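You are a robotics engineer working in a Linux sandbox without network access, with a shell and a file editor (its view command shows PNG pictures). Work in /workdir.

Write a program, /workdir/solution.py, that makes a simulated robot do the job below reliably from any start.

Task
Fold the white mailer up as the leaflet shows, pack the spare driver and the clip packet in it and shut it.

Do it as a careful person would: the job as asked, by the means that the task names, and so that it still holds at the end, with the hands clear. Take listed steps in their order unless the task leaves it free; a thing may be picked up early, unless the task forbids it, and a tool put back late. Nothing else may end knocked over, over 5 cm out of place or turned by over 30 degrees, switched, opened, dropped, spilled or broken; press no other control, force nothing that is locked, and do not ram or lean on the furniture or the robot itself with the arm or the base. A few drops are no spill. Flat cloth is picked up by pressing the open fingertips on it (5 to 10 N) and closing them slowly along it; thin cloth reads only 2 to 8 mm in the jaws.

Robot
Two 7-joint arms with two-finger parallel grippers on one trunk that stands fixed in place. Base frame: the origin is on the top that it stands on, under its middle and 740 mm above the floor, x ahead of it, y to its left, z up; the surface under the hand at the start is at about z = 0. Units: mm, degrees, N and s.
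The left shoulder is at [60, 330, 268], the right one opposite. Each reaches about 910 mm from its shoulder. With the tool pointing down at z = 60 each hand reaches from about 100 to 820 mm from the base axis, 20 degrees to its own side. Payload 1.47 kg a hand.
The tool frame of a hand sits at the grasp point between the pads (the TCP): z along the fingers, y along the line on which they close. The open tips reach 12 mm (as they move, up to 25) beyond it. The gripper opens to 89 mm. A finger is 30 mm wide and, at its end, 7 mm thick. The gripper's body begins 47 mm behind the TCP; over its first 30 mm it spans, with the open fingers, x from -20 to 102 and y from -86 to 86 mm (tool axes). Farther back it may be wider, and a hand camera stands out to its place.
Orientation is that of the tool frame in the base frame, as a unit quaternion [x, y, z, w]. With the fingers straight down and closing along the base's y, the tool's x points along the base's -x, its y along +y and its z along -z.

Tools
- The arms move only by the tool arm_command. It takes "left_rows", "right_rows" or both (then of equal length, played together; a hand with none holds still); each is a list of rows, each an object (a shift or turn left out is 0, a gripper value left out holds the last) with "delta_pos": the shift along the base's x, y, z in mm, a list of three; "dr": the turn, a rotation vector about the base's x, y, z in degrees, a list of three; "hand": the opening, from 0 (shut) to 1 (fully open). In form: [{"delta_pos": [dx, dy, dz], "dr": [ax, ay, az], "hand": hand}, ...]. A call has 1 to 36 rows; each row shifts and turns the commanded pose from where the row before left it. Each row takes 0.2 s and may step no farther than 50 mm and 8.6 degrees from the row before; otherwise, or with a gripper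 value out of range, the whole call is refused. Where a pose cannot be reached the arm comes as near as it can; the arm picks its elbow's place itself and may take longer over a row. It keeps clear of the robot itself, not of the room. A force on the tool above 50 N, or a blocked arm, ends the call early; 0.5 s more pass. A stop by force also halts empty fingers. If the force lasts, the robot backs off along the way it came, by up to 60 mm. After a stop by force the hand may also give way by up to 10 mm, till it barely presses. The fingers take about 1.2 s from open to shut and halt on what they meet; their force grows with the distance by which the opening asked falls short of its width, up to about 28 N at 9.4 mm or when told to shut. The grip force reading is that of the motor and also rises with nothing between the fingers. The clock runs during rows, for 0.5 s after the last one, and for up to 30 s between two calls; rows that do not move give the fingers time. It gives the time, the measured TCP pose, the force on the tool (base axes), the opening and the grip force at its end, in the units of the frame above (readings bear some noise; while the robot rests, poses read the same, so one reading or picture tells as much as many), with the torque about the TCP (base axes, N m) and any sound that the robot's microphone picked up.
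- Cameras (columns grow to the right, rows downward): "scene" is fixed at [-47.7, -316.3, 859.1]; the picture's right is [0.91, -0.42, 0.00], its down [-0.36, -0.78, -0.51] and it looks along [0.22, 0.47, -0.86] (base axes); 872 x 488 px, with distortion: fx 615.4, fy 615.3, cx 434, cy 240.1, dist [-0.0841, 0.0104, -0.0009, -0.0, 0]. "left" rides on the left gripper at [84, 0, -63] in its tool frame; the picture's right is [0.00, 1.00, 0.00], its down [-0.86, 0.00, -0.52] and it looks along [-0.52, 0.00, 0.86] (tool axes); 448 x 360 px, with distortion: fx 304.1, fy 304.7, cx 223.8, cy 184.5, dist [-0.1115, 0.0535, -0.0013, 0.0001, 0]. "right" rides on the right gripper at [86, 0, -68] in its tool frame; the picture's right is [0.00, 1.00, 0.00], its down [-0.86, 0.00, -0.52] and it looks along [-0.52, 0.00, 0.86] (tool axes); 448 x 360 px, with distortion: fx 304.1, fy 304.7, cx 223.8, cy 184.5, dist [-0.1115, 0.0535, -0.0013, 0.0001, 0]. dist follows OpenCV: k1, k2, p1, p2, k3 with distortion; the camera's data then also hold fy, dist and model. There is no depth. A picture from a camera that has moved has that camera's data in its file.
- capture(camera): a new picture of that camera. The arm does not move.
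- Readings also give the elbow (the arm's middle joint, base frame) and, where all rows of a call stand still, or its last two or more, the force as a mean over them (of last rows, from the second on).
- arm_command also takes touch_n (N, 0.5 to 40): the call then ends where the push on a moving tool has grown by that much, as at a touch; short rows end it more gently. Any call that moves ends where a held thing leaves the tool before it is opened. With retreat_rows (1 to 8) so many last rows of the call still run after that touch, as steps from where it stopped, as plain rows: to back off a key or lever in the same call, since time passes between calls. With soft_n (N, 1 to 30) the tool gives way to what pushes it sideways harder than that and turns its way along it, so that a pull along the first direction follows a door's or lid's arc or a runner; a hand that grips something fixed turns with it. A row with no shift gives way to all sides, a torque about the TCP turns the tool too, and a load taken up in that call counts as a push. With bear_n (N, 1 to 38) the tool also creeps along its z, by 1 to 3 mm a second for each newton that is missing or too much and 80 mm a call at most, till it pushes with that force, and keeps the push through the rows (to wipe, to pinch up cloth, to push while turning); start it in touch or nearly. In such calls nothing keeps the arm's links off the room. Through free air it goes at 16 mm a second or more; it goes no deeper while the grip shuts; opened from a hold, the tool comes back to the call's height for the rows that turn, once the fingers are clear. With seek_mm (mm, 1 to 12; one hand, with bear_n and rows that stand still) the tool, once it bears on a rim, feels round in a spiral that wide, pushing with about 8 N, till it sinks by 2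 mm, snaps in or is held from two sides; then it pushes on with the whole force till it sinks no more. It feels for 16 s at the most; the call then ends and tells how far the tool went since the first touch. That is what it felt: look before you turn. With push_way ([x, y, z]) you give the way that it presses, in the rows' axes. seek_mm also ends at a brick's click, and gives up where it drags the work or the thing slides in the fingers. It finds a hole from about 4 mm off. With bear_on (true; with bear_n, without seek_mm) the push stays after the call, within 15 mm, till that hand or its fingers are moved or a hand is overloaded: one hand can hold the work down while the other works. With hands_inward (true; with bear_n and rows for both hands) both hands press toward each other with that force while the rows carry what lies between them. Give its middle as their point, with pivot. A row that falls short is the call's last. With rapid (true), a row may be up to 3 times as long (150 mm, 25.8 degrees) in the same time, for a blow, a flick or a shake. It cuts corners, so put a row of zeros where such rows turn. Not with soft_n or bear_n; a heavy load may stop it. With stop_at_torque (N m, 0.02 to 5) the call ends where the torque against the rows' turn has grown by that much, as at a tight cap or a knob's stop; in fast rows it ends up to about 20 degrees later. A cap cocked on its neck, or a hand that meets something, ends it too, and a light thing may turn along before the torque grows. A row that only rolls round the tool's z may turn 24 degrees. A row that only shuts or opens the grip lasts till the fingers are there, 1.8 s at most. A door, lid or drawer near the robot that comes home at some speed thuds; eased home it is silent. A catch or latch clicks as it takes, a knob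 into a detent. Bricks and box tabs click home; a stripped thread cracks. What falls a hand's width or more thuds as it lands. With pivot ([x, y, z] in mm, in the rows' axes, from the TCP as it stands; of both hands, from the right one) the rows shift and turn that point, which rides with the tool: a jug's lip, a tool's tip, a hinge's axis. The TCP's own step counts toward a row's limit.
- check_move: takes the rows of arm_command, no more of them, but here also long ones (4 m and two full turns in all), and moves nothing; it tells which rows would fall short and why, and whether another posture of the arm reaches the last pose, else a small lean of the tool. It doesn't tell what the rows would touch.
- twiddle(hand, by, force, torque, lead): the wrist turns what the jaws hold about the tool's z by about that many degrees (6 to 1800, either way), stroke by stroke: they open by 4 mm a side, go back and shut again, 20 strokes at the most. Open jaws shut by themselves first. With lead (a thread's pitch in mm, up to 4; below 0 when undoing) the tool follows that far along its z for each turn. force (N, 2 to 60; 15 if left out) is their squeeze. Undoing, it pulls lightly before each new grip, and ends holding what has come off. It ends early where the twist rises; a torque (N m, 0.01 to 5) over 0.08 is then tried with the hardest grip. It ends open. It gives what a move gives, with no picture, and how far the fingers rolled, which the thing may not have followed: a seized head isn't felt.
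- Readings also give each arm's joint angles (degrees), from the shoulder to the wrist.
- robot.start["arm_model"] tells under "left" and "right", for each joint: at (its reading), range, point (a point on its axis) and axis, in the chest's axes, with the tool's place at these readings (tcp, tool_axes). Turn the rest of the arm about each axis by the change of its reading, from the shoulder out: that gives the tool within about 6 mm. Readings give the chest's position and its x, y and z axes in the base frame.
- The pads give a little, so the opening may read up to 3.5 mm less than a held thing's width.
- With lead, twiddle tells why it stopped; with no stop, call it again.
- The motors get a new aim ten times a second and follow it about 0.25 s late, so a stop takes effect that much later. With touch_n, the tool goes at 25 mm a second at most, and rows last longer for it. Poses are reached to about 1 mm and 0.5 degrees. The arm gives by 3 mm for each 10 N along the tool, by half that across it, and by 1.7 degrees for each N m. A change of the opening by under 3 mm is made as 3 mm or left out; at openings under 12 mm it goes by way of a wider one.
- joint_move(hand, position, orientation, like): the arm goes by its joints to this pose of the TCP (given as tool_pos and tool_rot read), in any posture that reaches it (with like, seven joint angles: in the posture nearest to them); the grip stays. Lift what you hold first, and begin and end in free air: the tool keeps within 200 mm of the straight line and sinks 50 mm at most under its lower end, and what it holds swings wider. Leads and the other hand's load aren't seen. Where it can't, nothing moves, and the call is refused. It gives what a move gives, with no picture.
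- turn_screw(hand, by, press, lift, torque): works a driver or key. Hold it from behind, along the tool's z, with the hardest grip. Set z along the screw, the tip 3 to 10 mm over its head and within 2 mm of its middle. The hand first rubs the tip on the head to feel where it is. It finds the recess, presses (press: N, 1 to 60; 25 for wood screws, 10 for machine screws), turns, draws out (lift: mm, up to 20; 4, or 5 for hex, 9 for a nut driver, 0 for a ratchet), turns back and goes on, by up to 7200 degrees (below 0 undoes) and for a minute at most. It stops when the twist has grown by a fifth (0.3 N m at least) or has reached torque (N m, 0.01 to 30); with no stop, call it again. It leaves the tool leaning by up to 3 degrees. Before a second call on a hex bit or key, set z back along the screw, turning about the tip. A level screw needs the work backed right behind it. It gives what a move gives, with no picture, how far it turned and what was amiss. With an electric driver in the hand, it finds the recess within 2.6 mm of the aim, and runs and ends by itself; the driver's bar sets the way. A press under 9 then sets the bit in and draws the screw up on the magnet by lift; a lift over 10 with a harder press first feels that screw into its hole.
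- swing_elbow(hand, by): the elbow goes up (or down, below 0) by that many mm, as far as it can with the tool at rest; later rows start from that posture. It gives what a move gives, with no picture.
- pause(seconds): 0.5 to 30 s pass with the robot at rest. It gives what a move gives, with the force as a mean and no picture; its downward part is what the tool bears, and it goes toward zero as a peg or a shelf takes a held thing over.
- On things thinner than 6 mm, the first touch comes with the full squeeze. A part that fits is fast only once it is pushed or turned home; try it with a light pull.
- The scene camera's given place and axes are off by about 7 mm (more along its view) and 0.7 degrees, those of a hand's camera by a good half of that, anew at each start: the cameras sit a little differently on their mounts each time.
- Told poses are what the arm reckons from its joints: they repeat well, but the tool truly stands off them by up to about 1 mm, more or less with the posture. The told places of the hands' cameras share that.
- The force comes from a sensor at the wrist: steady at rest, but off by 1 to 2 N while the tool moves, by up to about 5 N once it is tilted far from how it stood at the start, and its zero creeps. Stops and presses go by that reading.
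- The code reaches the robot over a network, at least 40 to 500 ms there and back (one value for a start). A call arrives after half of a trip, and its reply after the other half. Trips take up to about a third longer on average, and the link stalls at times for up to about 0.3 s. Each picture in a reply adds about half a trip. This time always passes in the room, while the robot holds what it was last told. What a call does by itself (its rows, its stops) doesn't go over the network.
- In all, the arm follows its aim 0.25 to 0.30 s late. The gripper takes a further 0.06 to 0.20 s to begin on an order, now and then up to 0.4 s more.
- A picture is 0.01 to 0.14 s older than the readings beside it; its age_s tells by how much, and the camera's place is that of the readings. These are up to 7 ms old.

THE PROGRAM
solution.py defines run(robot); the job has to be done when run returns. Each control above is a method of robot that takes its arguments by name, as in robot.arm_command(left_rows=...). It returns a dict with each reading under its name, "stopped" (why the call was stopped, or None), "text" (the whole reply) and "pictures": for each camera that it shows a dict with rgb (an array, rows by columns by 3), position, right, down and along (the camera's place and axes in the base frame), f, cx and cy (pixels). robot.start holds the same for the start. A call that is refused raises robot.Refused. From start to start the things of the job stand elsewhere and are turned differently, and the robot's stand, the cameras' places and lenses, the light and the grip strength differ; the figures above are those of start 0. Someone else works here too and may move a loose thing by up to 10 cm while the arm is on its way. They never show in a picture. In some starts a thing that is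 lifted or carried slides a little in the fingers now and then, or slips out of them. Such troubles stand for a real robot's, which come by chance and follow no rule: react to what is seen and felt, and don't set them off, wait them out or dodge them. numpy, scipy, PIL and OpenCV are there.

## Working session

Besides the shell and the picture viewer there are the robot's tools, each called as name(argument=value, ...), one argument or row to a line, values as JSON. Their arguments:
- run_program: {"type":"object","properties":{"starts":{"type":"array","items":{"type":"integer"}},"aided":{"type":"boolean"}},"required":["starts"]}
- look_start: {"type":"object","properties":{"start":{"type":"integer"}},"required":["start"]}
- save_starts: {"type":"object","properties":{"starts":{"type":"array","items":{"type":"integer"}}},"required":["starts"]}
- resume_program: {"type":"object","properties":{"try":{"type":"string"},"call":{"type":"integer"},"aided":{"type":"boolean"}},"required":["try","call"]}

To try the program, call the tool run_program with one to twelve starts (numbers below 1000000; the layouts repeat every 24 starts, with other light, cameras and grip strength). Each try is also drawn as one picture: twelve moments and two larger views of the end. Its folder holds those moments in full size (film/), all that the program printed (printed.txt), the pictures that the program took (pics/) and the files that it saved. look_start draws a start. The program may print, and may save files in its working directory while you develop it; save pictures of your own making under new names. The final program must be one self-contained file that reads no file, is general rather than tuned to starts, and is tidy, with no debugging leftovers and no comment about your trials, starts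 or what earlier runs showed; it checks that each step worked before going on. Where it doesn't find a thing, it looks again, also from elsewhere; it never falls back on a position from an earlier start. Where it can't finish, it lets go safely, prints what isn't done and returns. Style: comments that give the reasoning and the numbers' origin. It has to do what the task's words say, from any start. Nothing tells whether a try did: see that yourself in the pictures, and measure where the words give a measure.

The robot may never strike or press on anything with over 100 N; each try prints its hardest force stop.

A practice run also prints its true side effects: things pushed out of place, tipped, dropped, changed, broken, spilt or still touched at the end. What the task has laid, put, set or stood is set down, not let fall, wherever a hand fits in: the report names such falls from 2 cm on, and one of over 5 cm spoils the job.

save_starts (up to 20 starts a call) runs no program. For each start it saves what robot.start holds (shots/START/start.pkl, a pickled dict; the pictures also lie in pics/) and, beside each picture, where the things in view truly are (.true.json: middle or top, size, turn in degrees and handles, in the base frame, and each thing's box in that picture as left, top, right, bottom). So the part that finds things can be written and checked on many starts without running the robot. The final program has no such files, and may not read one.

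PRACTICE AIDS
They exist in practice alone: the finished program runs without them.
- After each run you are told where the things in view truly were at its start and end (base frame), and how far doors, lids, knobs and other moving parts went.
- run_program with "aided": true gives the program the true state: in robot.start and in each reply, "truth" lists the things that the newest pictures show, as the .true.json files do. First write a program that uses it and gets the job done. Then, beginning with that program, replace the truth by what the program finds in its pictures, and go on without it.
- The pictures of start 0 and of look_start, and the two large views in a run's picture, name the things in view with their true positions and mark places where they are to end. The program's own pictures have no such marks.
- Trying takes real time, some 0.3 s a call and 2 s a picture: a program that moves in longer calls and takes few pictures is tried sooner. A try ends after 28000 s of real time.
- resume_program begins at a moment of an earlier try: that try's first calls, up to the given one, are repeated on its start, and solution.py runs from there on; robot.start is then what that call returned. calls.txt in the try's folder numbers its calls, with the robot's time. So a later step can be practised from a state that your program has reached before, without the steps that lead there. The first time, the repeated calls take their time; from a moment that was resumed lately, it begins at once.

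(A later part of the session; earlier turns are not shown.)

```bash
cd /workdir && cat core.py && cat dbg.py
```

```text
import contextlib
import itertools
import re
from collections import namedtuple

import cv2
import numpy as np
from scipy import ndimage
from scipy.optimize import least_squares
from scipy.spatial import ConvexHull
from scipy.spatial.distance import cdist
from scipy.spatial.transform import Rotation

HANDS = ('left', 'right')
OTHER = {'left': 'right', 'right': 'left'}
UP = np.array([0.0, 0.0, 1.0])
OPEN = 89.0             # widest opening of a gripper
ROW_TIME = 0.2
LEVER = 300.0           # mm that weigh as much as one radian when a posture is solved


class Trouble(Exception):
    """A step did not give the result that the next one needs."""


class Stopped(Trouble):
    """The robot ended a motion early."""


class Barred(Trouble):
    """A motion was not begun, for want of room."""


# ------------------------------------------------------------------ geometry

def vec(*v):
    return np.array(v, float)


def cos(deg):
    return np.cos(np.radians(deg))


def sin(deg):
    return np.sin(np.radians(deg))


def wrap(deg):
    return (deg + 180) % 360 - 180


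def azimuth(v):
    return np.degrees(np.arctan2(v[1], v[0]))


def heading(deg):
    return vec(cos(deg), sin(deg), 0)


def turn(rotvec):
    """Rotation matrix of a rotation vector in degrees."""
    return cv2.Rodrigues(np.radians(np.asarray(rotvec, float)))[0]


def turn_between(a, b):
    """Rotation vector, in degrees, that takes attitude a to attitude b."""
    return Rotation.from_matrix(b @ a.T).as_rotvec(degrees=True)


def attitude(camera, toward=0, lean=0):
    """Fingers down, the camera on the side of azimuth `camera`, the wrist leaning to azimuth `toward`."""
    return turn(heading(toward + 90) * lean) @ turn(UP * camera) @ np.diag([1.0, -1.0, -1.0])


def fingertip(width, side=0):
    """Tool coordinates of a pad's lower edge (side +-1) or of the point between both (side 0).

    The fingers swing on 55 mm links, so they reach 25 mm past the TCP when nearly shut and 12 mm when open.
    """
    return vec(0, side * width / 2, np.sqrt(55 ** 2 - (width / 2 - 9) ** 2) - 29.9)


class Way(namedtuple('Way', 'point rot width side', defaults=(0, 0))):
    """A waypoint: place of the fingertip named by `side`, attitude and opening of a hand."""

    @property
    def tcp(self):
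        return self.point - self.rot @ fingertip(self.width, self.side)

    def by(self, side):
        """The same pose, told by another fingertip."""
        return Way(self.tcp + self.rot @ fingertip(self.width, side), self.rot, self.width, side)

    def opened(self, width):
        """The same pose with another opening, which moves the fingertips."""
        return Way(self.tcp + self.rot @ fingertip(width), self.rot, width)

    def shifted(self, step):
        return self._replace(point=self.point + step)

    def resembles(self, other):
        return np.linalg.norm(self.point - other.point) < 15 and np.abs(self.rot - other.rot).max() < 0.15

    def at_height(self, z):
        return self.shifted(UP * (z - self.point[2]))


class Frame(namedtuple('Frame', 'x y yaw mirror', defaults=(1,))):
    """A frame on the table. With mirror -1 its x runs the other way, so one motion serves both sides."""

    def at(self, x, y, z=0.0):
        return vec(self.x, self.y, z) + heading(self.yaw) * x * self.mirror + heading(self.yaw + 90) * y

    def place(self, points):
        return (points * vec(self.mirror, 1, 1)) @ turn(UP * self.yaw).T + vec(self.x, self.y, 0)

    def local(self, points):
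        return (points - vec(self.x, self.y, 0)) @ turn(UP * self.yaw) * vec(self.mirror, 1, 1)

    def bearing(self, deg):
        return self.yaw + (deg if self.mirror > 0 else 180 - deg)

    def moved(self, old, new):
        """This frame, fixed to a thing that has gone from one frame to another."""
        return Frame(*new.place(old.local(self.at(0, 0)))[:2], self.yaw + new.yaw - old.yaw, self.mirror)

    def shifted(self, x, y):
        return Frame(*self.at(x, y)[:2], self.yaw, self.mirror)

    def side(self, mirror):
        return self._replace(mirror=mirror)

    def way(self, x, y, z, camera, toward=0, lean=0, width=0, pad=None):
        """Waypoint in this frame; `pad` is the azimuth of the finger whose pad is to be at the point."""
        rot = attitude(self.bearing(camera), self.bearing(toward), lean)
        side = 0 if pad is None else np.sign(rot[:, 1] @ heading(self.bearing(pad)))
        return Way(self.at(x, y, z), rot, width, side)


# ------------------------------------------------------------------ the arms

# Which of an arm's balls make up its fixed column, its shoulder, and the parts from the forearm on.
COLUMN, SHOULDER, FOREARM = slice(6), slice(11), slice(20, None)
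MOVING = slice(6, None)


class Arm:
    """Kinematics of one arm, to choose postures and to tell beforehand whether a pose has room."""

    def __init__(self, model, chest):
        self.zero = np.array(model['at'])
        self.limits = np.array(model['range'])
        self.points = np.array(model['point']) + chest
        self.axes = np.array(model['axis'])
        self.tcp = np.array(model['tcp']) + chest
        self.rot = Rotation.from_matrix(np.array(model['tool_axes']).T).as_matrix()
        self.shoulder = self.points[1]

    def forward(self, joints):
        """Points and axes of the joints, place and attitude of the tool."""
        rot, shift, points, axes = np.eye(3), np.zeros(3), [], []
        for point, axis, angle in zip(self.points, self.axes, joints - self.zero):
            points.append(rot @ point + shift)
            axes.append(rot @ axis)
            rot = rot @ turn(axis * angle)
            shift = points[-1] - rot @ point
        return np.array(points), np.array(axes), rot @ self.tcp + shift, rot @ self.rot

    def way(self, joints, width):
        _, _, tcp, rot = self.forward(joints)
        return Way(tcp + rot @ fingertip(width), rot, width)

    def solve(self, way, joints):
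        """The joint angles nearest to `joints` that reach a waypoint, or None."""
        for _ in range(25):
            points, axes, tcp, rot = self.forward(joints)
            miss = np.r_[(way.tcp - tcp) / LEVER, np.radians(turn_between(rot, way.rot))]
            if np.abs(miss).max() < 2e-3:
                return joints
            slope = np.c_[np.cross(axes, tcp - points) / LEVER, axes]
            step = np.degrees(slope @ np.linalg.solve(slope.T @ slope + 1e-4 * np.eye(6), miss))
            joints = np.clip(joints + step * min(1, 25 / np.abs(step).max()), *self.limits.T)
        return None

    def ease(self, joints):
        """1 for a posture well clear of joint limits and singularities, falling to 0 at them."""
        points, axes, tcp, _ = self.forward(joints)
        weakest = np.linalg.svd(np.c_[np.cross(axes, tcp - points) / LEVER, axes])[1][-1]
        return min(1, weakest / 0.22, ((joints[:, None] - self.limits) * (1, -1)).min() / 14)

    def postures(self, ways):
        """Yields ease and joint angles along waypoints: with the elbow up, then swung farther and farther aside."""
        out = azimuth(ways[0].tcp - ways[0].rot[:, 2] * 250 - self.shoulder)
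        roll = np.clip(wrap(out - azimuth(ways[0].rot[:, 0])), -160, 160)
        sense = np.sign(self.axes[0][2]) ** np.arange(1, 8)     # the arms count their roll joints oppositely
        for aside in (0, 30, -30, 60, -60):
            joints, path = sense * vec(out + aside, -20 - 0.4 * abs(aside), -aside, 130, 0, 70, roll), []
            for way in ways:
                joints = self.solve(way, joints)
                if joints is None:
                    break
                path.append(joints)
            else:
                yield min(map(self.ease, path)) * (1 - abs(aside) / 600), path

    def balls(self, joints, width):
        """The arm and its hand as balls (x, y, z, radius), sized from pictures: the links are cranked sideways."""
        points, axes, tcp, rot = self.forward(joints)
        shoulder, elbow, wrist = points[1::2]
        first, second, third = -np.sign(shoulder[1]) * axes[1::2]
        upper = axes[2] * np.sign(axes[2] @ (elbow - shoulder))
        fore = axes[4] * np.sign(axes[4] @ (wrist - elbow))
        head = tcp - rot[:, 2] * 247
        corners = ((shoulder, 5), (shoulder + first * 100, 2), (shoulder + first * 100 + upper * 110, 2),
                   (shoulder + upper * 115, 2), (shoulder + upper * 230, 2), (elbow, 1), (elbow - second * 72, 1),
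                   (wrist - fore * 250, 3), (wrist - fore * 150, 2), (wrist - fore * 100 - third * 72, 1),
                   (wrist - third * 78, 2), (wrist + third * 18, 2), (head, 2), (tcp - rot[:, 2] * 125, 3))
        chain = [shoulder * vec(1, 1, 0)]
        for corner, count in corners:
            chain += list(chain[-1] + (corner - chain[-1]) * np.arange(1, count + 1)[:, None] / count)
        radii = np.r_[65, [48] * 4, 70, np.linspace(47, 42, len(chain) - 6)]
        return np.vstack([np.c_[chain, radii], hand_balls(Way(tcp + rot @ fingertip(width), rot, width))])


def hand_balls(way):
    """Fingers, knuckles, body and camera of a gripper as balls, sized from its drawing and its pictures."""
    half = way.width / 2
    rows = [(x, s * y, back, r) for s in (-1, 1) for x, y, back, r in (
        (-9, half + 3, 7, 7), (9, half + 3, 7, 7), (0, half + 4, 28, 16), (0, half + 18, 52, 16),
        (0, 38 + 0.85 * half, 68, 13), (0, 28, 92, 25), (0, 25, 122, 32))]
    rows += [(52, 0, 142, 16), (90, 0, 108, 26), (-40, 0, 124, 21), (-40, 0, 144, 21)]
    rows = np.array(rows)
    return np.c_[way.by(0).point + (rows[:, :3] * vec(1, 1, -1)) @ way.rot.T, rows[:, 3]]


# The camera mast between the arms, with its foot and the bracket over it.
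MAST = np.array([(0, 0, 20, 52), (0, 0, 60, 45), (35, 0, 110, 33), (-25, 0, 110, 35), (-85, 0, 110, 40),
                 *[(0, 0, z, 30) for z in range(140, 750, 20)]], float)


def gap(a, b):
    """Least distance between two sets of balls."""
    return (cdist(a[:, :3], b[:, :3]) - a[:, 3:] - b[:, 3]).min()


class Body:
    """Moves the hands along waypoints and keeps the latest readings."""

    def __init__(self, robot):
        self.robot = robot
        self.reading = robot.start
        self.clicks = 0
        chest = np.array(robot.start['chest position'])
        self.arm = {h: Arm(robot.start['arm_model'][h], chest) for h in HANDS}
        self.aim = {h: self.measured(h) for h in HANDS}     # where the hands are meant to be
        self.told = dict(self.aim)                          # where the robot counts its rows from

    def measured(self, hand):
        rot = Rotation.from_quat(self.reading[hand + '_tool_rot']).as_matrix()
        width = self.width(hand)
        return Way(self.reading[hand + '_tool_pos'] + rot @ fingertip(width), rot, width)

    def width(self, hand):
        return float(np.clip(self.reading[hand + '_grip_width'], 0, OPEN))

    def force(self, hand):
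        return np.array(self.reading[hand + '_contact_force'])

    def joints(self, hand):
        return np.array(self.reading[hand + '_joint angles'])

    def balls(self, hand):
        return self.arm[hand].balls(self.joints(hand), self.width(hand))

    def call(self, control, **arguments):
        try:
            self.reading = control(**arguments)
        except self.robot.Refused as refusal:
            raise Barred(str(refusal)) from refusal
        self.clicks += 'click' in self.reading['text']

    def halt(self):
        """After any stop the robot counts on from the measured poses of both hands."""
        self.aim = {h: self.measured(h).opened(self.aim[h].width) for h in HANDS}
        self.told = dict(self.aim)
        raise Stopped(self.reading['stopped'] or 'a pose is out of reach')

    def move(self, paths, speed=150, spin=40, **options):
        """Play the waypoints of one or both hands together, at `speed` mm/s and `spin` degrees/s at most."""
        poses = {h: [self.aim[h]] for h in HANDS}
        for i in range(max(map(len, paths.values()))):
            legs, count = {}, 1
            for h in HANDS:
                end = paths[h][min(i, len(paths[h]) - 1)] if h in paths else self.aim[h]
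                begin = poses[h][-1].by(end.side)
                legs[h] = begin, end, turn_between(begin.rot, end.rot)
                seconds = max(np.linalg.norm(end.point - begin.point) / speed,
                              np.linalg.norm(legs[h][2]) / spin, abs(end.width - begin.width) / 40)
                count = max(count, int(np.ceil(seconds / ROW_TIME - 1e-6)))
            for h, (begin, end, twist) in legs.items():
                poses[h] += [Way(begin.point + (end.point - begin.point) * t, turn(twist * t) @ begin.rot,
                                 begin.width + (end.width - begin.width) * t, end.side)
                             for t in np.arange(1, count + 1) / count]
        self.play({h: p[1:] for h, p in poses.items()}, options)

    def play(self, poses, options):
        done, total, restarts = 0, len(poses['left']), 0
        while done < total:
            rows = {h: self.rows(self.told[h], poses[h][done:done + 36]) for h in HANDS}
            busy = [h for h in HANDS if any(rows[h])] or HANDS[:1]
            still = {'delta_pos': [0, 0, 0]}
            self.call(self.robot.arm_command, **options,
                      **{h + '_rows': [row or still for row in rows[h]] for h in busy})
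            text = self.reading['text']
            stop = re.search(r'stopped in row (\d+)', text)
            done += int(stop.group(1)) if stop else len(rows['left'])
            self.aim = {h: poses[h][done - 1] for h in HANDS}
            self.told = dict(self.aim)
            if not self.reading['stopped'] and 'out of reach' not in text:
                continue
            restarts += 1
            if 'left the tool' not in text or restarts > 5:
                self.halt()
            # That is also reported when a flap merely slides off a finger, so go on; the steps check their results.
            self.told = {h: self.measured(h) for h in HANDS}
            done -= 1

    @staticmethod
    def rows(last, poses):
        rows = []
        for pose in poses:
            step, twist, row = pose.tcp - last.tcp, turn_between(last.rot, pose.rot), {}
            if max(np.abs(step).max(), np.abs(twist).max()) > 1e-6:
                row.update(delta_pos=step.tolist(), dr=twist.tolist())
            if abs(pose.width - last.width) > 1e-6:
                row['hand'] = float(np.clip(pose.width / OPEN, 0, 1))
            rows.append(row)
            last = pose
        return rows

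    def go(self, hand, *ways, **options):
        self.move({hand: ways}, **options)

    def grip(self, hand, width):
        """Open or shut the fingers where the hand stands; gives the opening that they came to."""
        self.call(self.robot.arm_command, **{hand + '_rows': [{'hand': width / OPEN}]})
        if self.reading['stopped']:
            self.told = {h: self.measured(h) for h in HANDS}
        for book in (self.aim, self.told):
            book[hand] = book[hand].opened(width)
        return self.width(hand)

    def wait(self, seconds):
        self.call(self.robot.pause, seconds=seconds)

    def touches(self, hand, ways, newtons):
        """Go slowly along waypoints until something is met; tells whether that happened."""
        try:
            self.go(hand, *ways, speed=15, touch_n=newtons)
        except Stopped:
            return True
        return False

    def push(self, hand, direction, newtons, limit, free):
        """Advance until the hand pushes that hard, `limit` mm at most; `free` is its force reading in free air.

        Arm and fingers give by about 1 mm for every 2 to 3 N, so steps of a third of the lack don't overshoot.
        """
        gone = 0
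        while True:
            lack = newtons - (free - self.force(hand)) @ direction
            if lack < 0.15 * newtons or gone >= limit:
                return lack < 0.15 * newtons
            step = np.clip(lack / 2.8, 1, 7)
            self.go(hand, self.aim[hand].shifted(direction * step), speed=35)
            gone += step

    def press(self, hand, load, free, rounds=3):
        """In touch with something, bring the force that the hand exerts near the vector `load`.

        The arm yields slantwise to a push, so that a plain step in one direction builds up force across it too.
        """
        for _ in range(rounds):
            lack = load - (free - self.force(hand))
            if np.linalg.norm(lack) < 2:
                break
            self.go(hand, self.aim[hand].shifted(np.clip(lack / 3, -4, 4)))
        return free - self.force(hand)

    def swing(self, hand, way, joints):
        """Go by the joints, in free air, which also undoes the drift of the elbow."""
        self.call(self.robot.joint_move, hand=hand, position=way.tcp.tolist(), like=joints.tolist(),
                  orientation=Rotation.from_matrix(way.rot).as_quat().tolist())
        self.aim[hand] = self.told[hand] = way.opened(self.aim[hand].width)
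        if self.reading['stopped']:
            self.halt()


# ---- development helpers
import pickle as _pickle, sys as _sys, time as _time, traceback as _tb
_T0 = _time.time()
TRUTH, SHOWN, LOG, LOOKS = {}, {}, [], []
np.set_printoptions(precision=1, suppress=True, linewidth=200)
NAMES = {'front': 'front wall', 'back': 'back wall', 'lid': 'lid', 'tuck': 'tuck flap'}
for _s, _h in SIDE_HAND.items():
    NAMES.update({(a, _s): f'{_h} {b}' for a, b in (('front ear',) * 2, ('back ear',) * 2, ('wing', 'lid wing'), ('outer', 'outer wall'), ('rim', 'wall top'), ('inner', 'inner wall'))})
_ab = lambda n: ''.join(x[0] for x in n.split())


def true_frame(name='white mailer'):
    t = TRUTH[name]
    return Frame(t['centre'][0], t['centre'][1], t['yaw'])


def snapshot():
    return {n: t['now'] if 'now' in t else (*t['centre'], t['yaw'], t.get('tilt', 0)) for n, t in TRUTH.items() if n != 'inside'}


class Spy:
    def __init__(s, robot):
        s.robot = robot; s.start = robot.start; s.Refused = robot.Refused; s.sim = type(robot).__name__ == 'Sim'; s.calls = 0; s.note(robot.start)
    def note(s, r):
        s.fresh = set()
        for t in r.get('truth', []):
            n = t['name'].replace('white mailer ', ''); TRUTH[n] = t; s.fresh.add(n)
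        return r
    def __getattr__(s, name):
        def call(**kw):
            try: r = s.note(getattr(s.robot, name)(**kw)); s.calls += 1
            except s.Refused as x:
                LOG[-1].setdefault('refused', []).append((name, kw, str(x))); print('refused after', s.calls, str(x)[:60]); raise
            extra = ' '.join(l[:200] for l in r.get('text', '').split('\n') if l and not l.startswith(('stops so far', 'time', 'left_', 'right_', 'chest', 'left joints', 'right joints'))) if name != 'capture' else ''
            where = [f for f in _tb.extract_stack() if f.name not in ('call', 'play', 'move', 'go', 'run', '<module>', '<lambda>', 'wrapped', '_run_code', '_run_module_as_main', '<genexpr>', '_track')]
            LOG.append(dict(n=s.calls, name=name, where='/'.join(f.name for f in where), extra=extra, truth=snapshot(), fresh=s.fresh, aim={h: tuple(JOB.body.aim[h].point) for h in HANDS},
                            r={k: v for k, v in r.items() if k.startswith(('time', 'left_', 'right_'))}))
            return r
        return call


def state():
    if 'white mailer' not in TRUTH: return f"#{JOB.body.robot.calls} {JOB.body.reading['time']:.0f}s"
    m = TRUTH['white mailer']
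    return ' '.join([f"#{JOB.body.robot.calls} {JOB.body.reading['time']:.0f}s ({m['centre'][0]:.0f} {m['centre'][1]:.0f} {m['yaw']:.0f}{' t%d' % m['tilt'] if m['tilt'] else ''})",
                     *[f"{_ab(n)}={t['now']:.0f}" for n, t in sorted(TRUTH.items()) if abs(t.get('now', 0) - SHOWN.get(n, 0)) > 2.5 and not SHOWN.update({n: t['now']})]])


def save():
    _pickle.dump(dict(log=LOG, looks=LOOKS, marks=MARKS), open(LOGFILE, 'wb'))


MARKS = []
LOGFILE = 'log.pkl'
_view, _plain_track, _steps, _init, _run = Scene.view, Scene.track, Job.steps, Job.__init__, run


def _logged_view(self, hand):
    v = _view(self, hand); v.index = len(LOOKS)
    LOOKS.append(dict(n=self.body.robot.calls, hand=hand, pic={**v.picture, 'rgb': cv2.imencode('.png', np.asarray(v.picture['rgb'], np.uint8))[1]}, balls=v.robot_balls, error=v.camera.error.copy(), tint=v.camera.table_tint,
                      truth=snapshot(), fresh=self.body.robot.fresh, where=LOG[-1]['where'], frame=self.mailer.frame and tuple(self.mailer.frame), angles=dict(self.mailer.angles)))
    return v


def _track(self, views, creases):
    ok = _plain_track(self, views, creases); m = self.mailer
    LOOKS[views[-1].index].update(creases=creases, ok=ok, share=self.share, locked=set(m.locked), got=(tuple(m.frame), dict(m.angles)), views=[v.index for v in views])
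    if TRUE_TRACK and m.angles['back'] > 10:
        m.frame = true_frame(); m.angles.update({c: TRUTH[NAMES[c]]['now'] for c in creases if NAMES[c] in self.body.robot.fresh}); return True
    return ok


def memory(job):
    s = job.scene
    return dict(cams={h: (c.error.tolist(), float(c.table_tint)) for h, c in s.cameras.items()}, frame=tuple(map(float, s.mailer.frame)), angles={k: float(v) for k, v in s.mailer.angles.items()},
                leaflet=s.leaflet.frame and tuple(map(float, s.leaflet.frame)), table=s.table.tolist(), ahead=float(s.ahead), items=[(i.frame and tuple(map(float, i.frame)), i.size.tolist()) for i in s.items],
                plan=(tuple(map(float, job.plan.work)), tuple(map(float, job.plan.staging)), job.plan.holder, {k: tuple(map(float, v)) for k, v in job.plan.sides.items()}), near=job.near, locked=set(s.mailer.locked), holds={h: v.name for h, v in job.holds.items()})


def recall(job, m):
    s = job.scene
    for h, (e, t) in m['cams'].items(): s.cameras[h].error = np.r_[e, 0, 0][:8]; s.cameras[h].table_tint = t
    s.mailer.frame = Frame(*m['frame'][:3]); s.mailer.angles = m['angles']; s.leaflet.frame = m['leaflet'] and Frame(*m['leaflet'][:3]); s.table = np.array(m['table']); s.ahead = m.get('ahead', 625)
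    for i, (f, z) in zip(s.items, m['items']): i.frame = f and Frame(*f[:3]); i.size = np.array(z)
    p = m['plan']; job.plan = Plan(Frame(*p[1][:3]), p[2], Frame(*p[0][:3]), {k: Frame(*(p[3][k] if p[3:] else p[0])[:3]) for k in (1, -1)}); job.near = m['near']; s.mailer.locked = m.get('locked', set()); job.let_go()


def _logged_steps(self):
    def wrap_step(index, name, step):
        def wrapped():
            try: step(); MARKS.append((index + 1, self.body.robot.calls, memory(self)))
            finally:
                if VERBOSE or self.body.robot.sim or not MARKS or MARKS[-1][0] != index + 1: print(index, state(), *([f'plan {np.array(self.plan.work[:3])} {np.array(self.plan.staging[:3])} {self.plan.holder} {self.near}'] if index == 0 and self.plan else [])); save()
                if self.body.robot.sim: print('      ', self.body.robot.robot.report()); self.body.robot.robot.draw(name)
        return name, wrapped
    return [wrap_step(i, *s) for i, s in enumerate(_steps(self))][FIRST:LAST]


def _spied_init(self, robot):
    global JOB
    JOB = self; _init(self, Spy(robot))
    if MEMORY: recall(self, MEMORY)


def print(*a, _p=print): _p(*([a[0][:40]] if str(a[0]).startswith('Not done:') else a))


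def run(robot):
    try: _run(robot)
    finally:
        JOB.body.robot.capture(camera='scene'); print('end', state(), round(_time.time() - _T0)); save()


Scene.view, Scene.track, Job.steps, Job.__init__ = _logged_view, _track, _logged_steps, _spied_init
TRUE_TRACK, FIRST, LAST, MEMORY, VERBOSE = False, 0, None, None, False
```

```bash
cd /workdir && ls runs 2>/dev/null | tail -12; ls | head -80; tail -30 solution.py | cut -c1-220; cat lg.py | head -30; cat mem.py
```

```text
052_start96
053_start17
054_start104
054_start105
054_start108
054_start116
054_start117
054_start134
054_start138
054_start97
055_start134
056_start134
all.sh
cam.py
core.py
dbg.py
ed.py
ev.py
gaps.py
hands.py
job.py
lat.py
lay.py
lf.py
lg.py
lk.py
mem.py
mk.sh
mont.py
mv.py
old
ops.py
p.py
pics
pl.py
plan.py
q.py
runs
scene.py
shots
sim.py
sl.py
solution.py
start0
survey.pkl
sw.py
t.py
t_ik.py
t_shape.py
v.py
ve.py
vision.py
w.py
ways.py
why.py
x.py
x1.py
x_show.py
        return name, wrapped
    return [wrap_step(i, *s) for i, s in enumerate(_steps(self))][FIRST:LAST]


def _spied_init(self, robot):
    global JOB
    JOB = self; _init(self, Spy(robot))
    if MEMORY: recall(self, MEMORY)


def print(*a, _p=print): _p(*([a[0][:40]] if str(a[0]).startswith('Not done:') else a))


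def run(robot):
    try: _run(robot)
    finally:
        JOB.body.robot.capture(camera='scene'); print('end', state(), round(_time.time() - _T0)); save()


Scene.view, Scene.track, Job.steps, Job.__init__ = _logged_view, _track, _logged_steps, _spied_init
TRUE_TRACK, FIRST, LAST, MEMORY, VERBOSE = False, 0, None, None, False

def run(robot):
    job = Job(robot); b = job.body; print(state()); f = lambda t: print(t, state(), TRUTH['front wall']['now'], TRUTH['back wall']['now'], b.width('left'))
    b.go('left', b.aim['left'].shifted(UP * 3))
    b.grip('right', 14); f('open')
    b.grip('left', 16); f('open2')
    b.robot.capture(camera='scene'); b.robot.capture(camera='left')
    f(job.latch('left', 7)); save()

"""lg.py RUN[/START] from:to[:step] [hands] : compact listing of a try's log"""
import sys,glob,pickle,os
from core import *
def load(r):
    if r.startswith('m'): return pickle.load(open(f'/tmp/log{r[1:]}.pkl','rb'))
    a=r.split('/'); D=pickle.load(open(glob.glob(f"runs/{a[0]}_start{a[1] if a[1:] else '*'}/log.pkl")[0],'rb'))
    for e in D['log']: e['extra']=re.sub(r'stops so far.*? N ?|; the commanded pose.*','',e['extra'])
    return D
ab=lambda n:''.join(x[0] for x in n.split())
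def listing(D,sl,hands='lr'):
    last={n:np.array(v) for n,v in D['log'][max(0,(sl.start or 0)-1)]['truth'].items()} if sl.start else {}; w0=None; f=lambda v:' '.join('%.0f'%x for x in v).replace('-0','0')
    for e in D['log'][sl]:
        T=e['truth']; m=T['white mailer']; F=Frame(m[0],m[1],m[3]); r=e['r']; o=[e['n']]; w='/'.join(e['where'].split('/')[-2:])
        if 'left_tool_pos' not in r: print(e['n'],'picture'); continue
        if w!=w0: o.append(w); w0=w
        for h in HANDS:
            p=np.array(r[h+'_tool_pos'])+Rotation.from_quat(r[h+'_tool_rot']).as_matrix()@fingertip(max(0,r[h+'_grip_width']))
            if h[0] in hands and p[2]<240: o.append(f"{h[0].upper()}({f(F.local(p))})f({f(F.local(r[h+'_contact_force']+F.at(0,0)))})w{r[h+'_grip_width']:.0f}")
        for n,v in T.items():
            if np.abs(np.array(v)-last.get(n,0)).max()>1.5: last[n]=np.array(v); o.append(f"{ab(n)}={f(np.ravel(v))}")
        print(*o,e['extra'][:200])
if __name__=='__main__':
    a=[int(x) if x else None for x in sys.argv[2].split(':')]
    if a[0] and a[0]>0: a[0]-=1
    listing(load(sys.argv[1]),slice(*a),*sys.argv[3:])
from lg import *
m=[m for m in load(sys.argv[1])['marks'] if m[0]==int(sys.argv[2])][0]
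print('resume at call',m[1],file=sys.stderr); print(f'MEMORY={m[2]!r}; FIRST={m[0]}')
```

```bash
cd /workdir && cat plan.py && cat scene.py
```

```text
# ------------------------------------------------------------------ choosing places

# Flat, the blank is too long for the room between the mast and the leaflet. So its back wall is raised at `staging`,
# with the hand of side `holder` on its floor; back and front wall are creased at `work`; and each side is folded at
# its place in `sides`, where the hand that folds it keeps clear of its own shoulder and of the leaflet.
Plan = namedtuple('Plan', 'staging holder work sides')

# Places for the mailer, the best first: far enough out for both arms to point down, front wall toward the robot.
PLACES = [Frame(305 + x, y, yaw - 90) for x, y, yaw in sorted(
    itertools.product((-40, -20, -10, 0, 15, 30, 50, 75, 100, 125, 150), range(-240, 241, 20), range(-60, 61, 10)),
    key=lambda step: np.abs(step) @ (1.5, 1, 3))]


def room_for_both(scene, side, ways, hold):
    """Room for the hand of one side on its waypoints while the other hand is at `hold`."""
    room, _, swept = scene.room(SIDE_HAND[-side], [hold])
    return room > 0.25 and min(room, scene.room(SIDE_HAND[side], [ways[0].at_height(HIGH), *ways], *swept).room)


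def room_to_lie(scene, place):
    """Room on the table for the open mailer, with its lid leaning back."""
    flaps = place.place(np.array([(-220, 0, 0), (220, 0, 0), (0, -120, 0), (0, 60, 0)]))
    return min(scene.table_margin(flaps), scene.leaflet_gap(scene.mailer_balls(place, back=56))) / AMPLE


def room_to_fold(scene, box):
    """Room for folding one side, at the poses in which the hands come nearest to things or their limits.

    That is always tight, so 0.65 of the room counts as the whole.
    """
    other, ears = box.side(-box.mirror), ear_ways(box, 66)
    pry = edge_way(side_frame(box), 73, 0)
    front, clamp = front_grip_ways(other)[2], clamp_ways(other)[1]
    room = room_to_lie(scene, box.side(1))
    for ways, hold in (([*ears[0][::2], *ears[1][3::2]], front), ([pry, *roll_ways(box)[4::3]], clamp),
                       (wing_ways(box)[::3], clamp)):
        if room > 0.25:
            room = min(room, room_for_both(scene, box.mirror, ways, hold))
    return room > 0.25 and room / 0.65


def leaflet_side(scene, place):
    return 1 if scene.leaflet.frame and place.local(scene.leaflet.frame.at(0, 0))[0] > 0 else -1


def room_to_raise(scene, box, work):
    """Room to raise the back wall, with the hand of the side of `box` holding the blank."""
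    ways = raising_ways(box, work)
    return min(room_for_both(scene, -box.mirror, ways[:-2], floor_way(box)),
               room_for_both(scene, -box.mirror, ways[-3:], far_pin_way(work.side(box.mirror))),
               scene.leaflet_gap(scene.mailer_balls(box.side(1), tuck=40)) / AMPLE)


def room_at_front(scene, box):
    """The same for the front wall."""
    pry = edge_way(hinge_frame(box, 'front', -32, -90), WALL + 8, 0)
    return min(room_for_both(scene, -box.mirror, [pry], brace_way(box)),
               room_for_both(scene, -box.mirror, [pry, front_wall_ways(box)[1][-1]], pin_way(box)))


def plans(scene):
    sides = {side: choose(((room_to_fold(scene, place.side(side)), place) for place in PLACES), 'fold the mailer')
             for side in SIDE_HAND}
    for work in PLACES:
        near = leaflet_side(scene, work)
        room = room_to_lie(scene, work) > 0.5 and max(room_at_front(scene, work.side(side)) for side in SIDE_HAND)
        if room > 0.4:
            for back, aside, holder in itertools.product((150, 170, 190, 120), (0, 50), (-near, near)):
                box = work.shifted(-aside * near, -back).side(holder)
                yield room_to_raise(scene, box, work), Plan(box.side(1), holder, work, sides)


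def plan_route(scene, goal):
    """Six frames on the mailer's way: straight, or bent toward the robot if it would brush the leaflet."""
    def route(bend, count):
        return [Frame(*(start[:3] + steps * t - vec(bend * 4 * t * (1 - t), 0, 0)))
                for t in np.arange(1, count + 1) / count]

    def clearance(frames):
        return min(scene.leaflet_gap(scene.mailer_balls(frame)) for frame in frames)

    start = scene.mailer.frame
    steps = vec(goal.x - start.x, goal.y - start.y, wrap(goal.yaw - start.yaw))
    enough = min(AMPLE, clearance([start, goal])) - 2
    return route(max(range(0, 121, 20), key=lambda bend: min(enough, clearance(route(bend, 18)))), 6)


def short_routes(route):
    """The route and its first parts, ending up to 40 mm nearer, where the flat tuck flap is clear of the leaflet."""
    step = -heading(route[-1].yaw + 90) * 40 / len(route)
    nearer = [Frame(*(frame[:3] + step * (index + 1))) for index, frame in enumerate(route)]
    return nearer, nearer[:-1], nearer[:-2], nearer[:-3]


def holders(scene, hand, hinge, handle, swept):
    """Ways to hold the blank down in line with a flap while the other arm, which sweeps `swept`, picks that up."""
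    for aside, lean, behind, toward, flip in itertools.product(
            (0, 20, -20, 40, -40), (22, 0, 32), handle.behind, range(0, 360, 30), (0, 180)):
        way = over(hinge.way(-behind, aside, 0, toward + flip, toward, lean), CARD)
        yield scene.room(hand, approach(way), *swept, *scene.item_balls()).room, way


def drawing_ways(mailer, flap, hinge, route):
    """The main poses of the hand that picks up a flap and draws the blank along a route."""
    length, angle = HANDLES[flap].length, mailer.angles[flap]
    ways = straddle_ways(hinge, length, angle)[1:]
    if angle < FLAT:
        ways[:-1] = edge_way(hinge, length + 8, 0), ways[0]
    return ways + [carried(ways[-1], mailer.frame, frame) for frame in route]


def grips_on_blank(scene, whole_route):
    """Flap, hand, frame on the crease, holder and route with which the blank can be picked up and drawn."""
    mailer = scene.mailer
    for flap, handle in HANDLES.items():
        routes = [whole_route] if flap == 'tuck' or mailer.angles['tuck'] >= FLAT else short_routes(whole_route)
        for route, along, side, camera in itertools.product(routes, handle.offsets, SIDE_HAND, (90, -90)):
            hand, hinge = SIDE_HAND[side], hinge_frame(mailer.frame, flap, along, camera)
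            first, *later = drawing_ways(mailer, flap, hinge, route)
            crossed = side * sin(hinge.bearing(0)) > 0.25       # the flap points to the holding hand's side
            if crossed or scene.table_margin(first.point) < 5:
                continue
            room, _, swept = scene.room(hand, approach(first) + later, scene.idle[OTHER[hand]], *scene.item_balls())
            if room > 0.25:
                for holding, holder in holders(scene, OTHER[hand], hinge, handle, swept[:-len(route)]):
                    yield min(room, holding), (flap, hand, hinge, holder, route)
                    if holding >= room:
                        break


def nearer_first(y):
    return HANDS if y > 0 else HANDS[::-1]


def room_to_grip(scene, item, hand, way, *obstacles):
    wide = way.opened(min(OPEN, way.width + 30))
    return scene.room(hand, approach(wide), scene.idle[OTHER[hand]], *scene.item_balls(item), *obstacles).room


def packing_grips(scene, item, frame, places):
    """Hand and camera side with which an item that lies at `frame` can be taken for packing."""
    box = np.vstack([scene.mailer_balls(place, back=90, front=90) for place in places])
    for hand, camera in itertools.product(nearer_first(frame.y), (0, 180)):
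        yield room_to_grip(scene, item, hand, item_way(frame, item.size, camera), box), (hand, camera)


def is_aside(scene, item, point, places, route):
    """Whether an item there is clear of the blank on its route and of the fingers round the mailer's places."""
    radius = np.linalg.norm(item.size[:2]) / 2
    return (all(max(np.abs(place.local(point)[:2] + (0, 25)) - (250, 125)) > radius + 5 for place in places)
            and all(gap(as_balls([point], radius), scene.mailer_balls(frame)) > 10 for frame in route))


def moves_aside(scene, item, places, route):
    """Hand, grip and new frame that bring an item out of the way, to where it can be taken for packing."""
    spots = [vec(x, y, 0) for x in range(140, 560, 20) for y in range(-700, 701, 20)]
    spots = [p for p in spots if scene.table_margin(p) > 50 and scene.leaflet_gap(as_balls([p])) > 60
             and min(np.linalg.norm((p - arm.shoulder)[:2]) for arm in scene.body.arm.values()) > 250
             and all(gap(as_balls([p]), balls) > 75 for balls in scene.item_balls(item))
             and is_aside(scene, item, p, places, route)]
    spots.sort(key=lambda p: np.linalg.norm(p - item.frame.at(0, 0)))
    for hand, lean, camera in itertools.product(nearer_first(item.frame.y), (14, 0, 28, -14, -28, 40, -40),
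                                                (0, 180, 90, -90)):
        way = item_way(item.frame, item.size, camera, lean)
        taking = room_to_grip(scene, item, hand, way, scene.mailer_balls())
        if taking < 0.25:
            continue
        for spot, yaw in itertools.product(spots[:40:4], range(0, 360, 45)):
            frame = Frame(*spot[:2], yaw)
            room = min(taking, room_to_grip(scene, item, hand, carried(way, item.frame, frame), scene.mailer_balls()))
            if room > 0.25 and any(packing > 0.7 for packing, _ in packing_grips(scene, item, frame, places)):
                yield room, (hand, way, frame)
                if room == taking:
                    break


def viewpoints(scene, target):
    """Hands and poses from which a point on the table is seen 20 degrees off the vertical, between the fingers."""
    for camera, hand in itertools.product((0, 90, -90, 45, -45, 180), nearer_first(target[1])):
        way = Way(target + heading(camera) * 50 + UP * (HIGH + 20), attitude(camera), OPEN)
        if scene.room(hand, [way], scene.idle[OTHER[hand]]).room > 0.6:
            yield hand, way


# ------------------------------------------------------------------ the scene

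HIGH = 270              # fingertips travel at this height: over the leaflet (265) and the raised lid (215)
LEAFLET_SLOPE = 54      # the leaflet is a sheet of 420 x 328 mm that leans back from 96 mm before its middle
AMPLE = 12              # clearance that is safe, since the things are placed to about 3 mm
ARM_LEVERS = vec(7, 8, 6, 7, 4, 5, 2)       # mm that the hand goes, at most, for one degree of each joint

Posture = namedtuple('Posture', 'room joints swept')


def as_balls(points, radius=0.0):
    return np.c_[points, np.full(len(points), radius)]


def parked(hand):
    return Way(vec(290, 530 if hand == 'left' else -530, HIGH + 50), attitude(0), OPEN)


def approach(way, high=HIGH):
    """From the travelling height straight down to a waypoint."""
    return [way.at_height(z) for z in np.linspace(max(high, way.point[2]), way.point[2], 4)]


def choose(options, what, ample=0.7):
    """Of (room, choice) pairs in the order of preference, the first with ample room, else the roomiest."""
    most, best = 0.25, None
    for room, choice in options:
        if room > most:
            most, best = room, choice
        if most > ample:
            break
    if best is None:
        raise Trouble(f'there is no room to {what}')
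    return best


class Scene:
    """Where the things are, as the hands' cameras last saw them, and how much room they leave the arms."""

    def __init__(self, body):
        self.body = body
        self.cameras = {h: Camera() for h in HANDS}
        self.mailer = Card(mailer_panels())
        self.leaflet = Card({'sheet': panel(None, (0, -96), 90, *symmetric((210, -96), (210, 232)))},
                            sheet=LEAFLET_SLOPE)
        self.items = [Item('spare driver', (74, 36, 22), white=True), Item('clip packet', (62, 42, 17), white=False)]
        self.table = None       # lines that bound it: unit normals and offsets
        self.ahead = 560        # how far the arms may go: a wall may stand right behind the table
        self.failed = {h: [] for h in HANDS}        # waypoints that the hands could not get to
        self.idle = {h: arm.balls(next(arm.postures([parked(h)]))[1][0], OPEN) for h, arm in body.arm.items()}

    def view(self, hand):
        picture = self.body.robot.capture(camera=hand)['pictures'][hand]
        view = View(picture, self.cameras[hand], np.vstack([MAST, *map(self.body.balls, HANDS)]))
        if self.leaflet.frame:
            view.backdrop[self.leaflet.cover(view)] = 1
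        return view

    def survey(self, views, central):
        """Find everything in views from all round; the flat blank serves to calibrate the cameras."""
        mailer, leaflet = self.mailer, self.leaflet
        mailer.search(central, np.arange(-120, 420, 12), np.arange(-360, 361, 12), np.arange(0, 360, 6))
        if mailer.fit(views, cameras=list(self.cameras.values())) < 0.6:
            self.cameras = {h: Camera() for h in HANDS}
            raise Trouble('the mailer was not found')
        points, out, _ = mailer.edges(mailer.frame, mailer.angles)
        beside = (points + 14 * out)[mailer.marks.cut]
        for camera in self.cameras.values():
            camera.table_tint += np.nanpercentile(
                [view.sample(view.tint, view.project(beside)) for view in views if view.camera is camera], 30)
        views = [View(view.picture, view.camera, view.robot_balls) for view in views]
        self.outline_table(views)
        ahead = [view for view in views if view.axes[0, 2] > -0.2]
        leaflet.search(ahead, np.arange(250, 700, 20), np.arange(-600, 601, 20), np.arange(-135, -44, 6))
        if leaflet.fit(views) < 0.45:
            leaflet.frame = None        # not on the part of the table where the hands will work
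        for item in self.items:
            self.spot(item, views)

    def outline_table(self, views):
        """The table is convex: take the hull of the wide brown patches round the mailer."""
        grid = np.stack(np.meshgrid(np.arange(-600.0, 800, 10), np.arange(-900.0, 900, 10), [0.0]), axis=-1)[:, :, 0]
        brown = np.zeros(grid.shape[:2], bool)
        for view in views:
            tint = view.sample(cv2.blur(view.tint, (5, 5)), view.project(grid))
            brown |= ndimage.binary_opening(view.shows(grid) & (tint < 0.04), np.ones((5, 5)))
        patches = ndimage.label(brown)[0]
        near = np.linalg.norm(self.mailer.frame.local(grid), axis=-1) < 350
        hull = ConvexHull(grid[np.isin(patches, patches[brown & near])][:, :2])
        self.table, self.ahead = hull.equations, max(self.ahead, hull.max_bound[0] - 5)

    def spot(self, item, views):
        """Look for an item in these views, a white one only beside the cards; tells whether it was found."""
        cards = [card for card in (self.mailer, self.leaflet) if card.frame and item.white]
        sightings = [sighting for view in views
                     for sighting in item.sightings(view, np.any([card.cover(view) for card in cards], axis=0))
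                     if sighting[0] < 2.2 and self.table_margin(sighting[1].at(0, 0)) > -20]
        if sightings:
            _, item.frame, item.size = min(sightings, key=lambda sighting: sighting[0])
            item.doubted = False
        return bool(sightings)

    def track(self, views, creases):
        """Measure the mailer anew, searching round its last place if it isn't there; tells whether it was found.

        The named creases may stand at any angle, the others are near their last ones.
        """
        mailer = self.mailer
        last, angles = mailer.frame, mailer.angles
        for moved in (False, True):
            if moved:
                steps = np.arange(-120, 121, 10)
                mailer.search(views, last.x + steps, last.y + steps, last.yaw + np.arange(-40, 41, 4))
            share = mailer.fit(views, mailer.loose())
            if creases:
                for crease in creases:
                    mailer.search_crease(views, crease)
                share = mailer.fit(views, mailer.loose())
            self.share = share  # DEV
            if share > 0.6:
                return True
            mailer.frame, mailer.angles = last, angles
        return False

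    def table_margin(self, points):
        return -(points[..., :2] @ self.table[:, :2].T + self.table[:, 2]).max()

    def leaflet_gap(self, balls):
        if self.leaflet.frame is None:
            return np.inf
        x, y, z = self.leaflet.frame.local(balls[:, :3]).T
        sheet = z * cos(LEAFLET_SLOPE) - (y + 96) * sin(LEAFLET_SLOPE)
        return (np.max([np.abs(x) - 210, y - 97, z - 265, sheet], axis=0) - balls[:, 3]).min()

    def mailer_balls(self, frame=None, **angles):
        return as_balls(self.mailer.edges(frame or self.mailer.frame, {**self.mailer.angles, **angles})[0][::2])

    def item_balls(self, but=None):
        return [item.balls() for item in self.items if item.frame and item is not but]

    def clearance(self, balls, obstacles):
        """Least distance of an arm from its own shoulder, the wall, the leaflet and other obstacles."""
        return min(gap(balls[SHOULDER], balls[FOREARM]), self.ahead - (balls[:, 0] + balls[:, 3]).max(),
                   self.leaflet_gap(balls), gap(balls[MOVING], obstacles))

    def posture(self, hand, ways, obstacles):
        """The freest posture along waypoints: its room, from 0 (none) to 1, its joint angles and the balls it sweeps."""
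        arm, best = self.body.arm[hand], Posture(-np.inf, None, None)
        for ease, path in arm.postures(ways):
            swept = [arm.balls(joints, way.width) for joints, way in zip(path, ways)]
            clear = min(self.clearance(balls, obstacles) for balls in swept) / AMPLE
            room = ease * min(1, clear) if clear > 0 else clear + ease - 1
            if room > best.room:
                best = Posture(room, path[0], swept)
            if room > 0.85:
                break
        return best

    def room(self, hand, ways, *obstacles):
        """The same for a motion that is only planned; most are ruled out quickly by the gripper alone."""
        obstacles = np.vstack([MAST, self.idle[OTHER[hand]][COLUMN], *obstacles])
        gripper = np.vstack([hand_balls(way) for way in ways])
        if any(way.resembles(failed) for way in ways for failed in self.failed[hand]):
            return Posture(0, None, None)
        if min(gap(gripper, obstacles), gap(gripper, self.idle[hand][COLUMN]), self.leaflet_gap(gripper)) < 2:
            return Posture(0, None, None)
        return self.posture(hand, ways, obstacles)

    def swings_clear(self, hand, start, end, obstacles, margin):
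        """Whether an arm clears everything by `margin` on the straight way between two postures.

        The robot goes that way only if the tool stays within 200 mm of a straight line and sinks 50 mm at most.
        """
        arm = self.body.arm[hand]
        path = np.linspace(start, end, int(np.abs(end - start) @ ARM_LEVERS / 40) + 3)
        tools = np.array([arm.forward(joints)[2] for joints in path])
        line = np.linspace(tools[0], tools[-1], 20)
        return (cdist(tools, line).min(axis=1).max() < 190 and tools[:, 2].min() > line[:, 2].min() - 40
                and all(self.clearance(arm.balls(joints, self.body.width(hand)), obstacles) >= margin
                        for joints in path))

    def swing_route(self, hand, start, end, obstacles, attempt):
        """Postures to swing through: at the first attempt the end alone, else after one drawn ever farther afield."""
        arm, chance = self.body.arm[hand], np.random.default_rng(attempt)

        def clearance(joints):
            return self.clearance(arm.balls(joints, self.body.width(hand)), obstacles)

        margin = min((2 + attempt) * AMPLE, clearance(start), clearance(end)) - 4
        if attempt == 0 and self.swings_clear(hand, start, end, obstacles, margin):
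            return [end]
        for spread in np.linspace(8, 45, 1500):
            via = start + (end - start) * chance.random(7) + chance.normal(0, spread, 7)
            if (arm.ease(via) > 0.3 and clearance(via) > margin
                    and all(self.swings_clear(hand, via, other, obstacles, margin) for other in (start, end))):
                return [via, end]
        raise Barred(f'the {hand} arm has no free way')
```

```bash
cd /workdir && export OMP_NUM_THREADS=1 && python lg.py 054/108 268:310 | cut -c1-200 | head -50
```

```text
268 crease_side/wait L(-93 -15 105)f(-1 0 -2)w3 R(81 2 19)f(0 0 7)w3 
269 fold_side/crease_side L(-129 -15 88)f(2 0 -2)w3 R(80 2 19)f(0 0 7)w3 liw=30 lwt=12 low=47 
270 crease_side/grip L(-129 -15 88)f(0 0 0)w30 R(80 2 19)f(-1 0 6)w3 liw=24 low=44 
271 fold_side/crease_side L(-129 -15 136)f(0 0 0)w30 R(80 2 19)f(0 0 6)w3 
272 attempt/fold_side L(-74 22 36)f(6 -1 13)w21 R(81 2 19)f(0 0 6)w3 wm=305 -21 1 -90 0 liw=68 lwt=94 low=89 lfe=89 
273 latch/grip L(-74 22 36)f(5 -2 14)w20 R(81 2 19)f(0 0 5)w3 
274 latch/sink L(-74 22 36)f(3 -3 21)w20 R(81 2 19)f(0 0 6)w3 
275 L(-74 22 36)f(-3 -5 32)w20 R(81 2 19)f(-1 0 5)w3 
276 L(-75 22 35)f(-4 -4 36)w20 R(81 2 19)f(0 0 6)w3 
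277 latch/wait L(-75 22 35)f(-4 -5 37)w20 R(81 2 18)f(-1 0 5)w3 
278 fold_side/latch L(-76 22 38)f(4 1 1)w17 R(81 2 19)f(-3 -1 5)w3 wm=304 -19 2 -90 1 liw=86 lwt=82 
279 L(-77 22 38)f(4 1 1)w16 R(81 2 19)f(-4 0 0)w3 liw=89 lwt=80 
280 latch/grip L(-77 22 38)f(4 1 2)w16 R(81 2 19)f(-4 0 0)w3 rbe=89 rfe=89 
281 latch/sink L(-77 22 36)f(3 1 4)w16 R(81 2 19)f(-3 0 0)w3 liw=91 
282 L(-76 22 36)f(-1 -1 13)w16 R(81 2 19)f(-3 0 0)w3 liw=93 lwt=77 
283 L(-76 22 36)f(-2 -3 21)w16 R(81 2 19)f(-3 0 0)w3 lbe=90 
284 L(-76 22 36)f(-6 -5 30)w16 R(81 2 19)f(-3 0 0)w3 liw=94 lwt=75 
285 L(-76 22 35)f(-5 -4 32)w16 R(81 2 19)f(-3 0 0)w3 
286 L(-76 22 34)f(-4 -3 33)w16 R(81 2 19)f(-3 0 0)w3 
287 L(-76 22 33)f(-3 -2 34)w16 R(81 2 19)f(-3 0 0)w3 
288 L(-76 22 32)f(-4 -2 35)w17 R(81 2 19)f(-3 0 0)w3 
289 L(-76 22 32)f(-2 -3 35)w17 R(81 2 19)f(-3 0 0)w3 
290 L(-76 23 31)f(-2 -1 36)w17 R(81 2 19)f(-3 0 0)w3 
291 latch/wait L(-80 21 23)f(0 0 18)w9 R(81 2 19)f(-3 0 2)w3 wm=304 -21 2 -90 0 liw=106 
292 fold_side/latch L(-79 23 24)f(6 2 0)w9 R(81 2 19)f(-3 -2 3)w3 wm=302 -20 2 -89 1 
293 L(-80 23 24)f(5 1 0)w10 R(81 1 20)f(-4 -1 0)w3 
294 latch/grip L(-80 23 24)f(5 1 0)w9 R(81 1 19)f(-4 -1 0)w3 
295 latch/sink L(-80 22 23)f(4 0 4)w10 R(81 1 19)f(-4 -1 0)w3 
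296 L(-80 22 23)f(1 -2 12)w10 R(81 1 19)f(-3 0 0)w3 
297 L(-80 23 23)f(-2 -4 20)w9 R(80 1 19)f(-3 0 0)w3 wm=302 -22 2 -89 0 
298 L(-80 23 23)f(-4 -3 28)w9 R(81 2 19)f(-4 0 0)w3 
299 L(-80 23 22)f(-4 -5 33)w10 R(81 2 19)f(-3 0 0)w3 liw=100 lwt=80 heard: click
300 L(-80 23 22)f(-5 -3 35)w10 R(81 2 19)f(-3 0 0)w3 
301 L(-79 23 21)f(-3 -3 36)w10 R(81 2 19)f(-3 -1 0)w3 liw=97 lwt=83 
302 latch/wait L(-80 22 21)f(-2 -2 33)w10 R(80 1 19)f(-2 -1 0)w3 liw=92 lwt=89 
303 fold_side/latch L(-80 23 22)f(6 2 0)w10 R(81 2 20)f(-5 -2 0)w3 wm=301 -20 3 -89 1 
304 fold_side/grip L(-82 20 23)f(1 0 0)w40 R(81 2 19)f(0 0 0)w3 wm=303 -23 2 -90 0 
305 attempt/fold_side L(-83 -13 111)f(0 0 -1)w40 R(80 2 19)f(0 0 0)w3 
306 release_ears/grip L(-83 -13 110)f(0 0 0)w40 R(81 2 19)f(0 0 0)w30 bw=88 
307 hover/rise L(-83 -13 110)f(0 0 0)w40 
308 swing/swing L(-83 -13 110)f(0 0 -1)w40 
309 hover/grip L(-83 -13 110)f(0 0 -1)w40 
310 hover/rise 
```

```bash
cd /workdir && cat ed.py && grep -n "" runs/056_start134/calls.txt | tail -22 | cut -c1-110 | head -24; cat runs/056_start134/printed.txt | head; cat runs/055_start134/printed.txt | head; python lg.py 054/134 0:2000 | grep -n "attempt/fold_side" | head -5 | cut -c1-200
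```

```text
def sub(f,a,b,n=1):
    s=open(f).read(); assert s.count(a)==n,(f,s.count(a),a[:60]); open(f,'w').write(s.replace(a,b))
def between(f,a,b,new):
    s=open(f).read(); assert s.count(a)==1,(f,s.count(a),a); i=s.index(a); j=s.index(b,i+1) if b else len(s); open(f,'w').write(s[:i]+new+s[j:])
307:307 687.1 s arm_command
308:308 688.2 s arm_command
309:309 691.9 s pause
310:310 693.0 s arm_command
311:311 694.0 s arm_command
312:312 696.4 s arm_command
313:313 697.8 s arm_command
314:314 698.1 s capture
315:315 698.5 s capture
316:316 700.2 s arm_command
317:317 701.2 s arm_command
318:318 702.2 s arm_command
319:319 703.3 s arm_command
320:320 704.3 s arm_command
321:321 705.4 s arm_command
322:322 706.4 s arm_command
323:323 707.5 s arm_command
324:324 708.5 s arm_command
325:325 709.5 s arm_command
326:326 710.6 s arm_command
327:327 714.3 s pause
328:328 715.4 s arm_command
#0 693s (451 -179 -61) bw=86 fw=91 lfe=90 low=90 rbe=88 rfe=88 tf=4
open #2 696s (451 -176 -61 t1) 91.3 85.6 9.1
open2 #3 698s (449 -174 -61) bw=81 90.0 81.4 16.1
True #18 715s (446 -172 -61 t1) bw=88 fw=88 rfe=86 88.4 88.2 9.4
#0 693s (451 -179 -61) bw=86 fw=91 lbe=90 lfe=90 low=90 rfe=88
open #1 695s (450 -177 -61 t1) 91.3 85.6
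True #13 710s (447 -173 -61 t2) rfe=86 90.9 88.1
296:296 attempt/fold_side L(-77 24 32)f(1 -1 5)w15 R(80 3 17)f(-1 0 6)w3 lbe=90 low=90 lfe=90 liw=128 lwt=43 
348:348 attempt/fold_side L(-77 -13 111)f(0 -1 0)w40 R(81 3 17)f(-4 -1 10)w3 liw=70 lwt=40 
385:385 attempt/fold_side L(-80 22 27)f(1 -1 1)w11 R(80 3 18)f(0 -1 6)w3 lbe=90 low=90 liw=118 lwt=60 
401:401 attempt/fold_side L(-78 -15 109)f(-1 -1 0)w40 R(81 2 19)f(-3 -1 7)w3 wm=452 -178 2 -61 0 fw=90 
440:440 attempt/fold_side L(-79 -8 37)f(-1 0 2)w9 R(79 23 31)f(-1 0 6)w13 rbe=90 row=90 rwt=48 riw=125 
```

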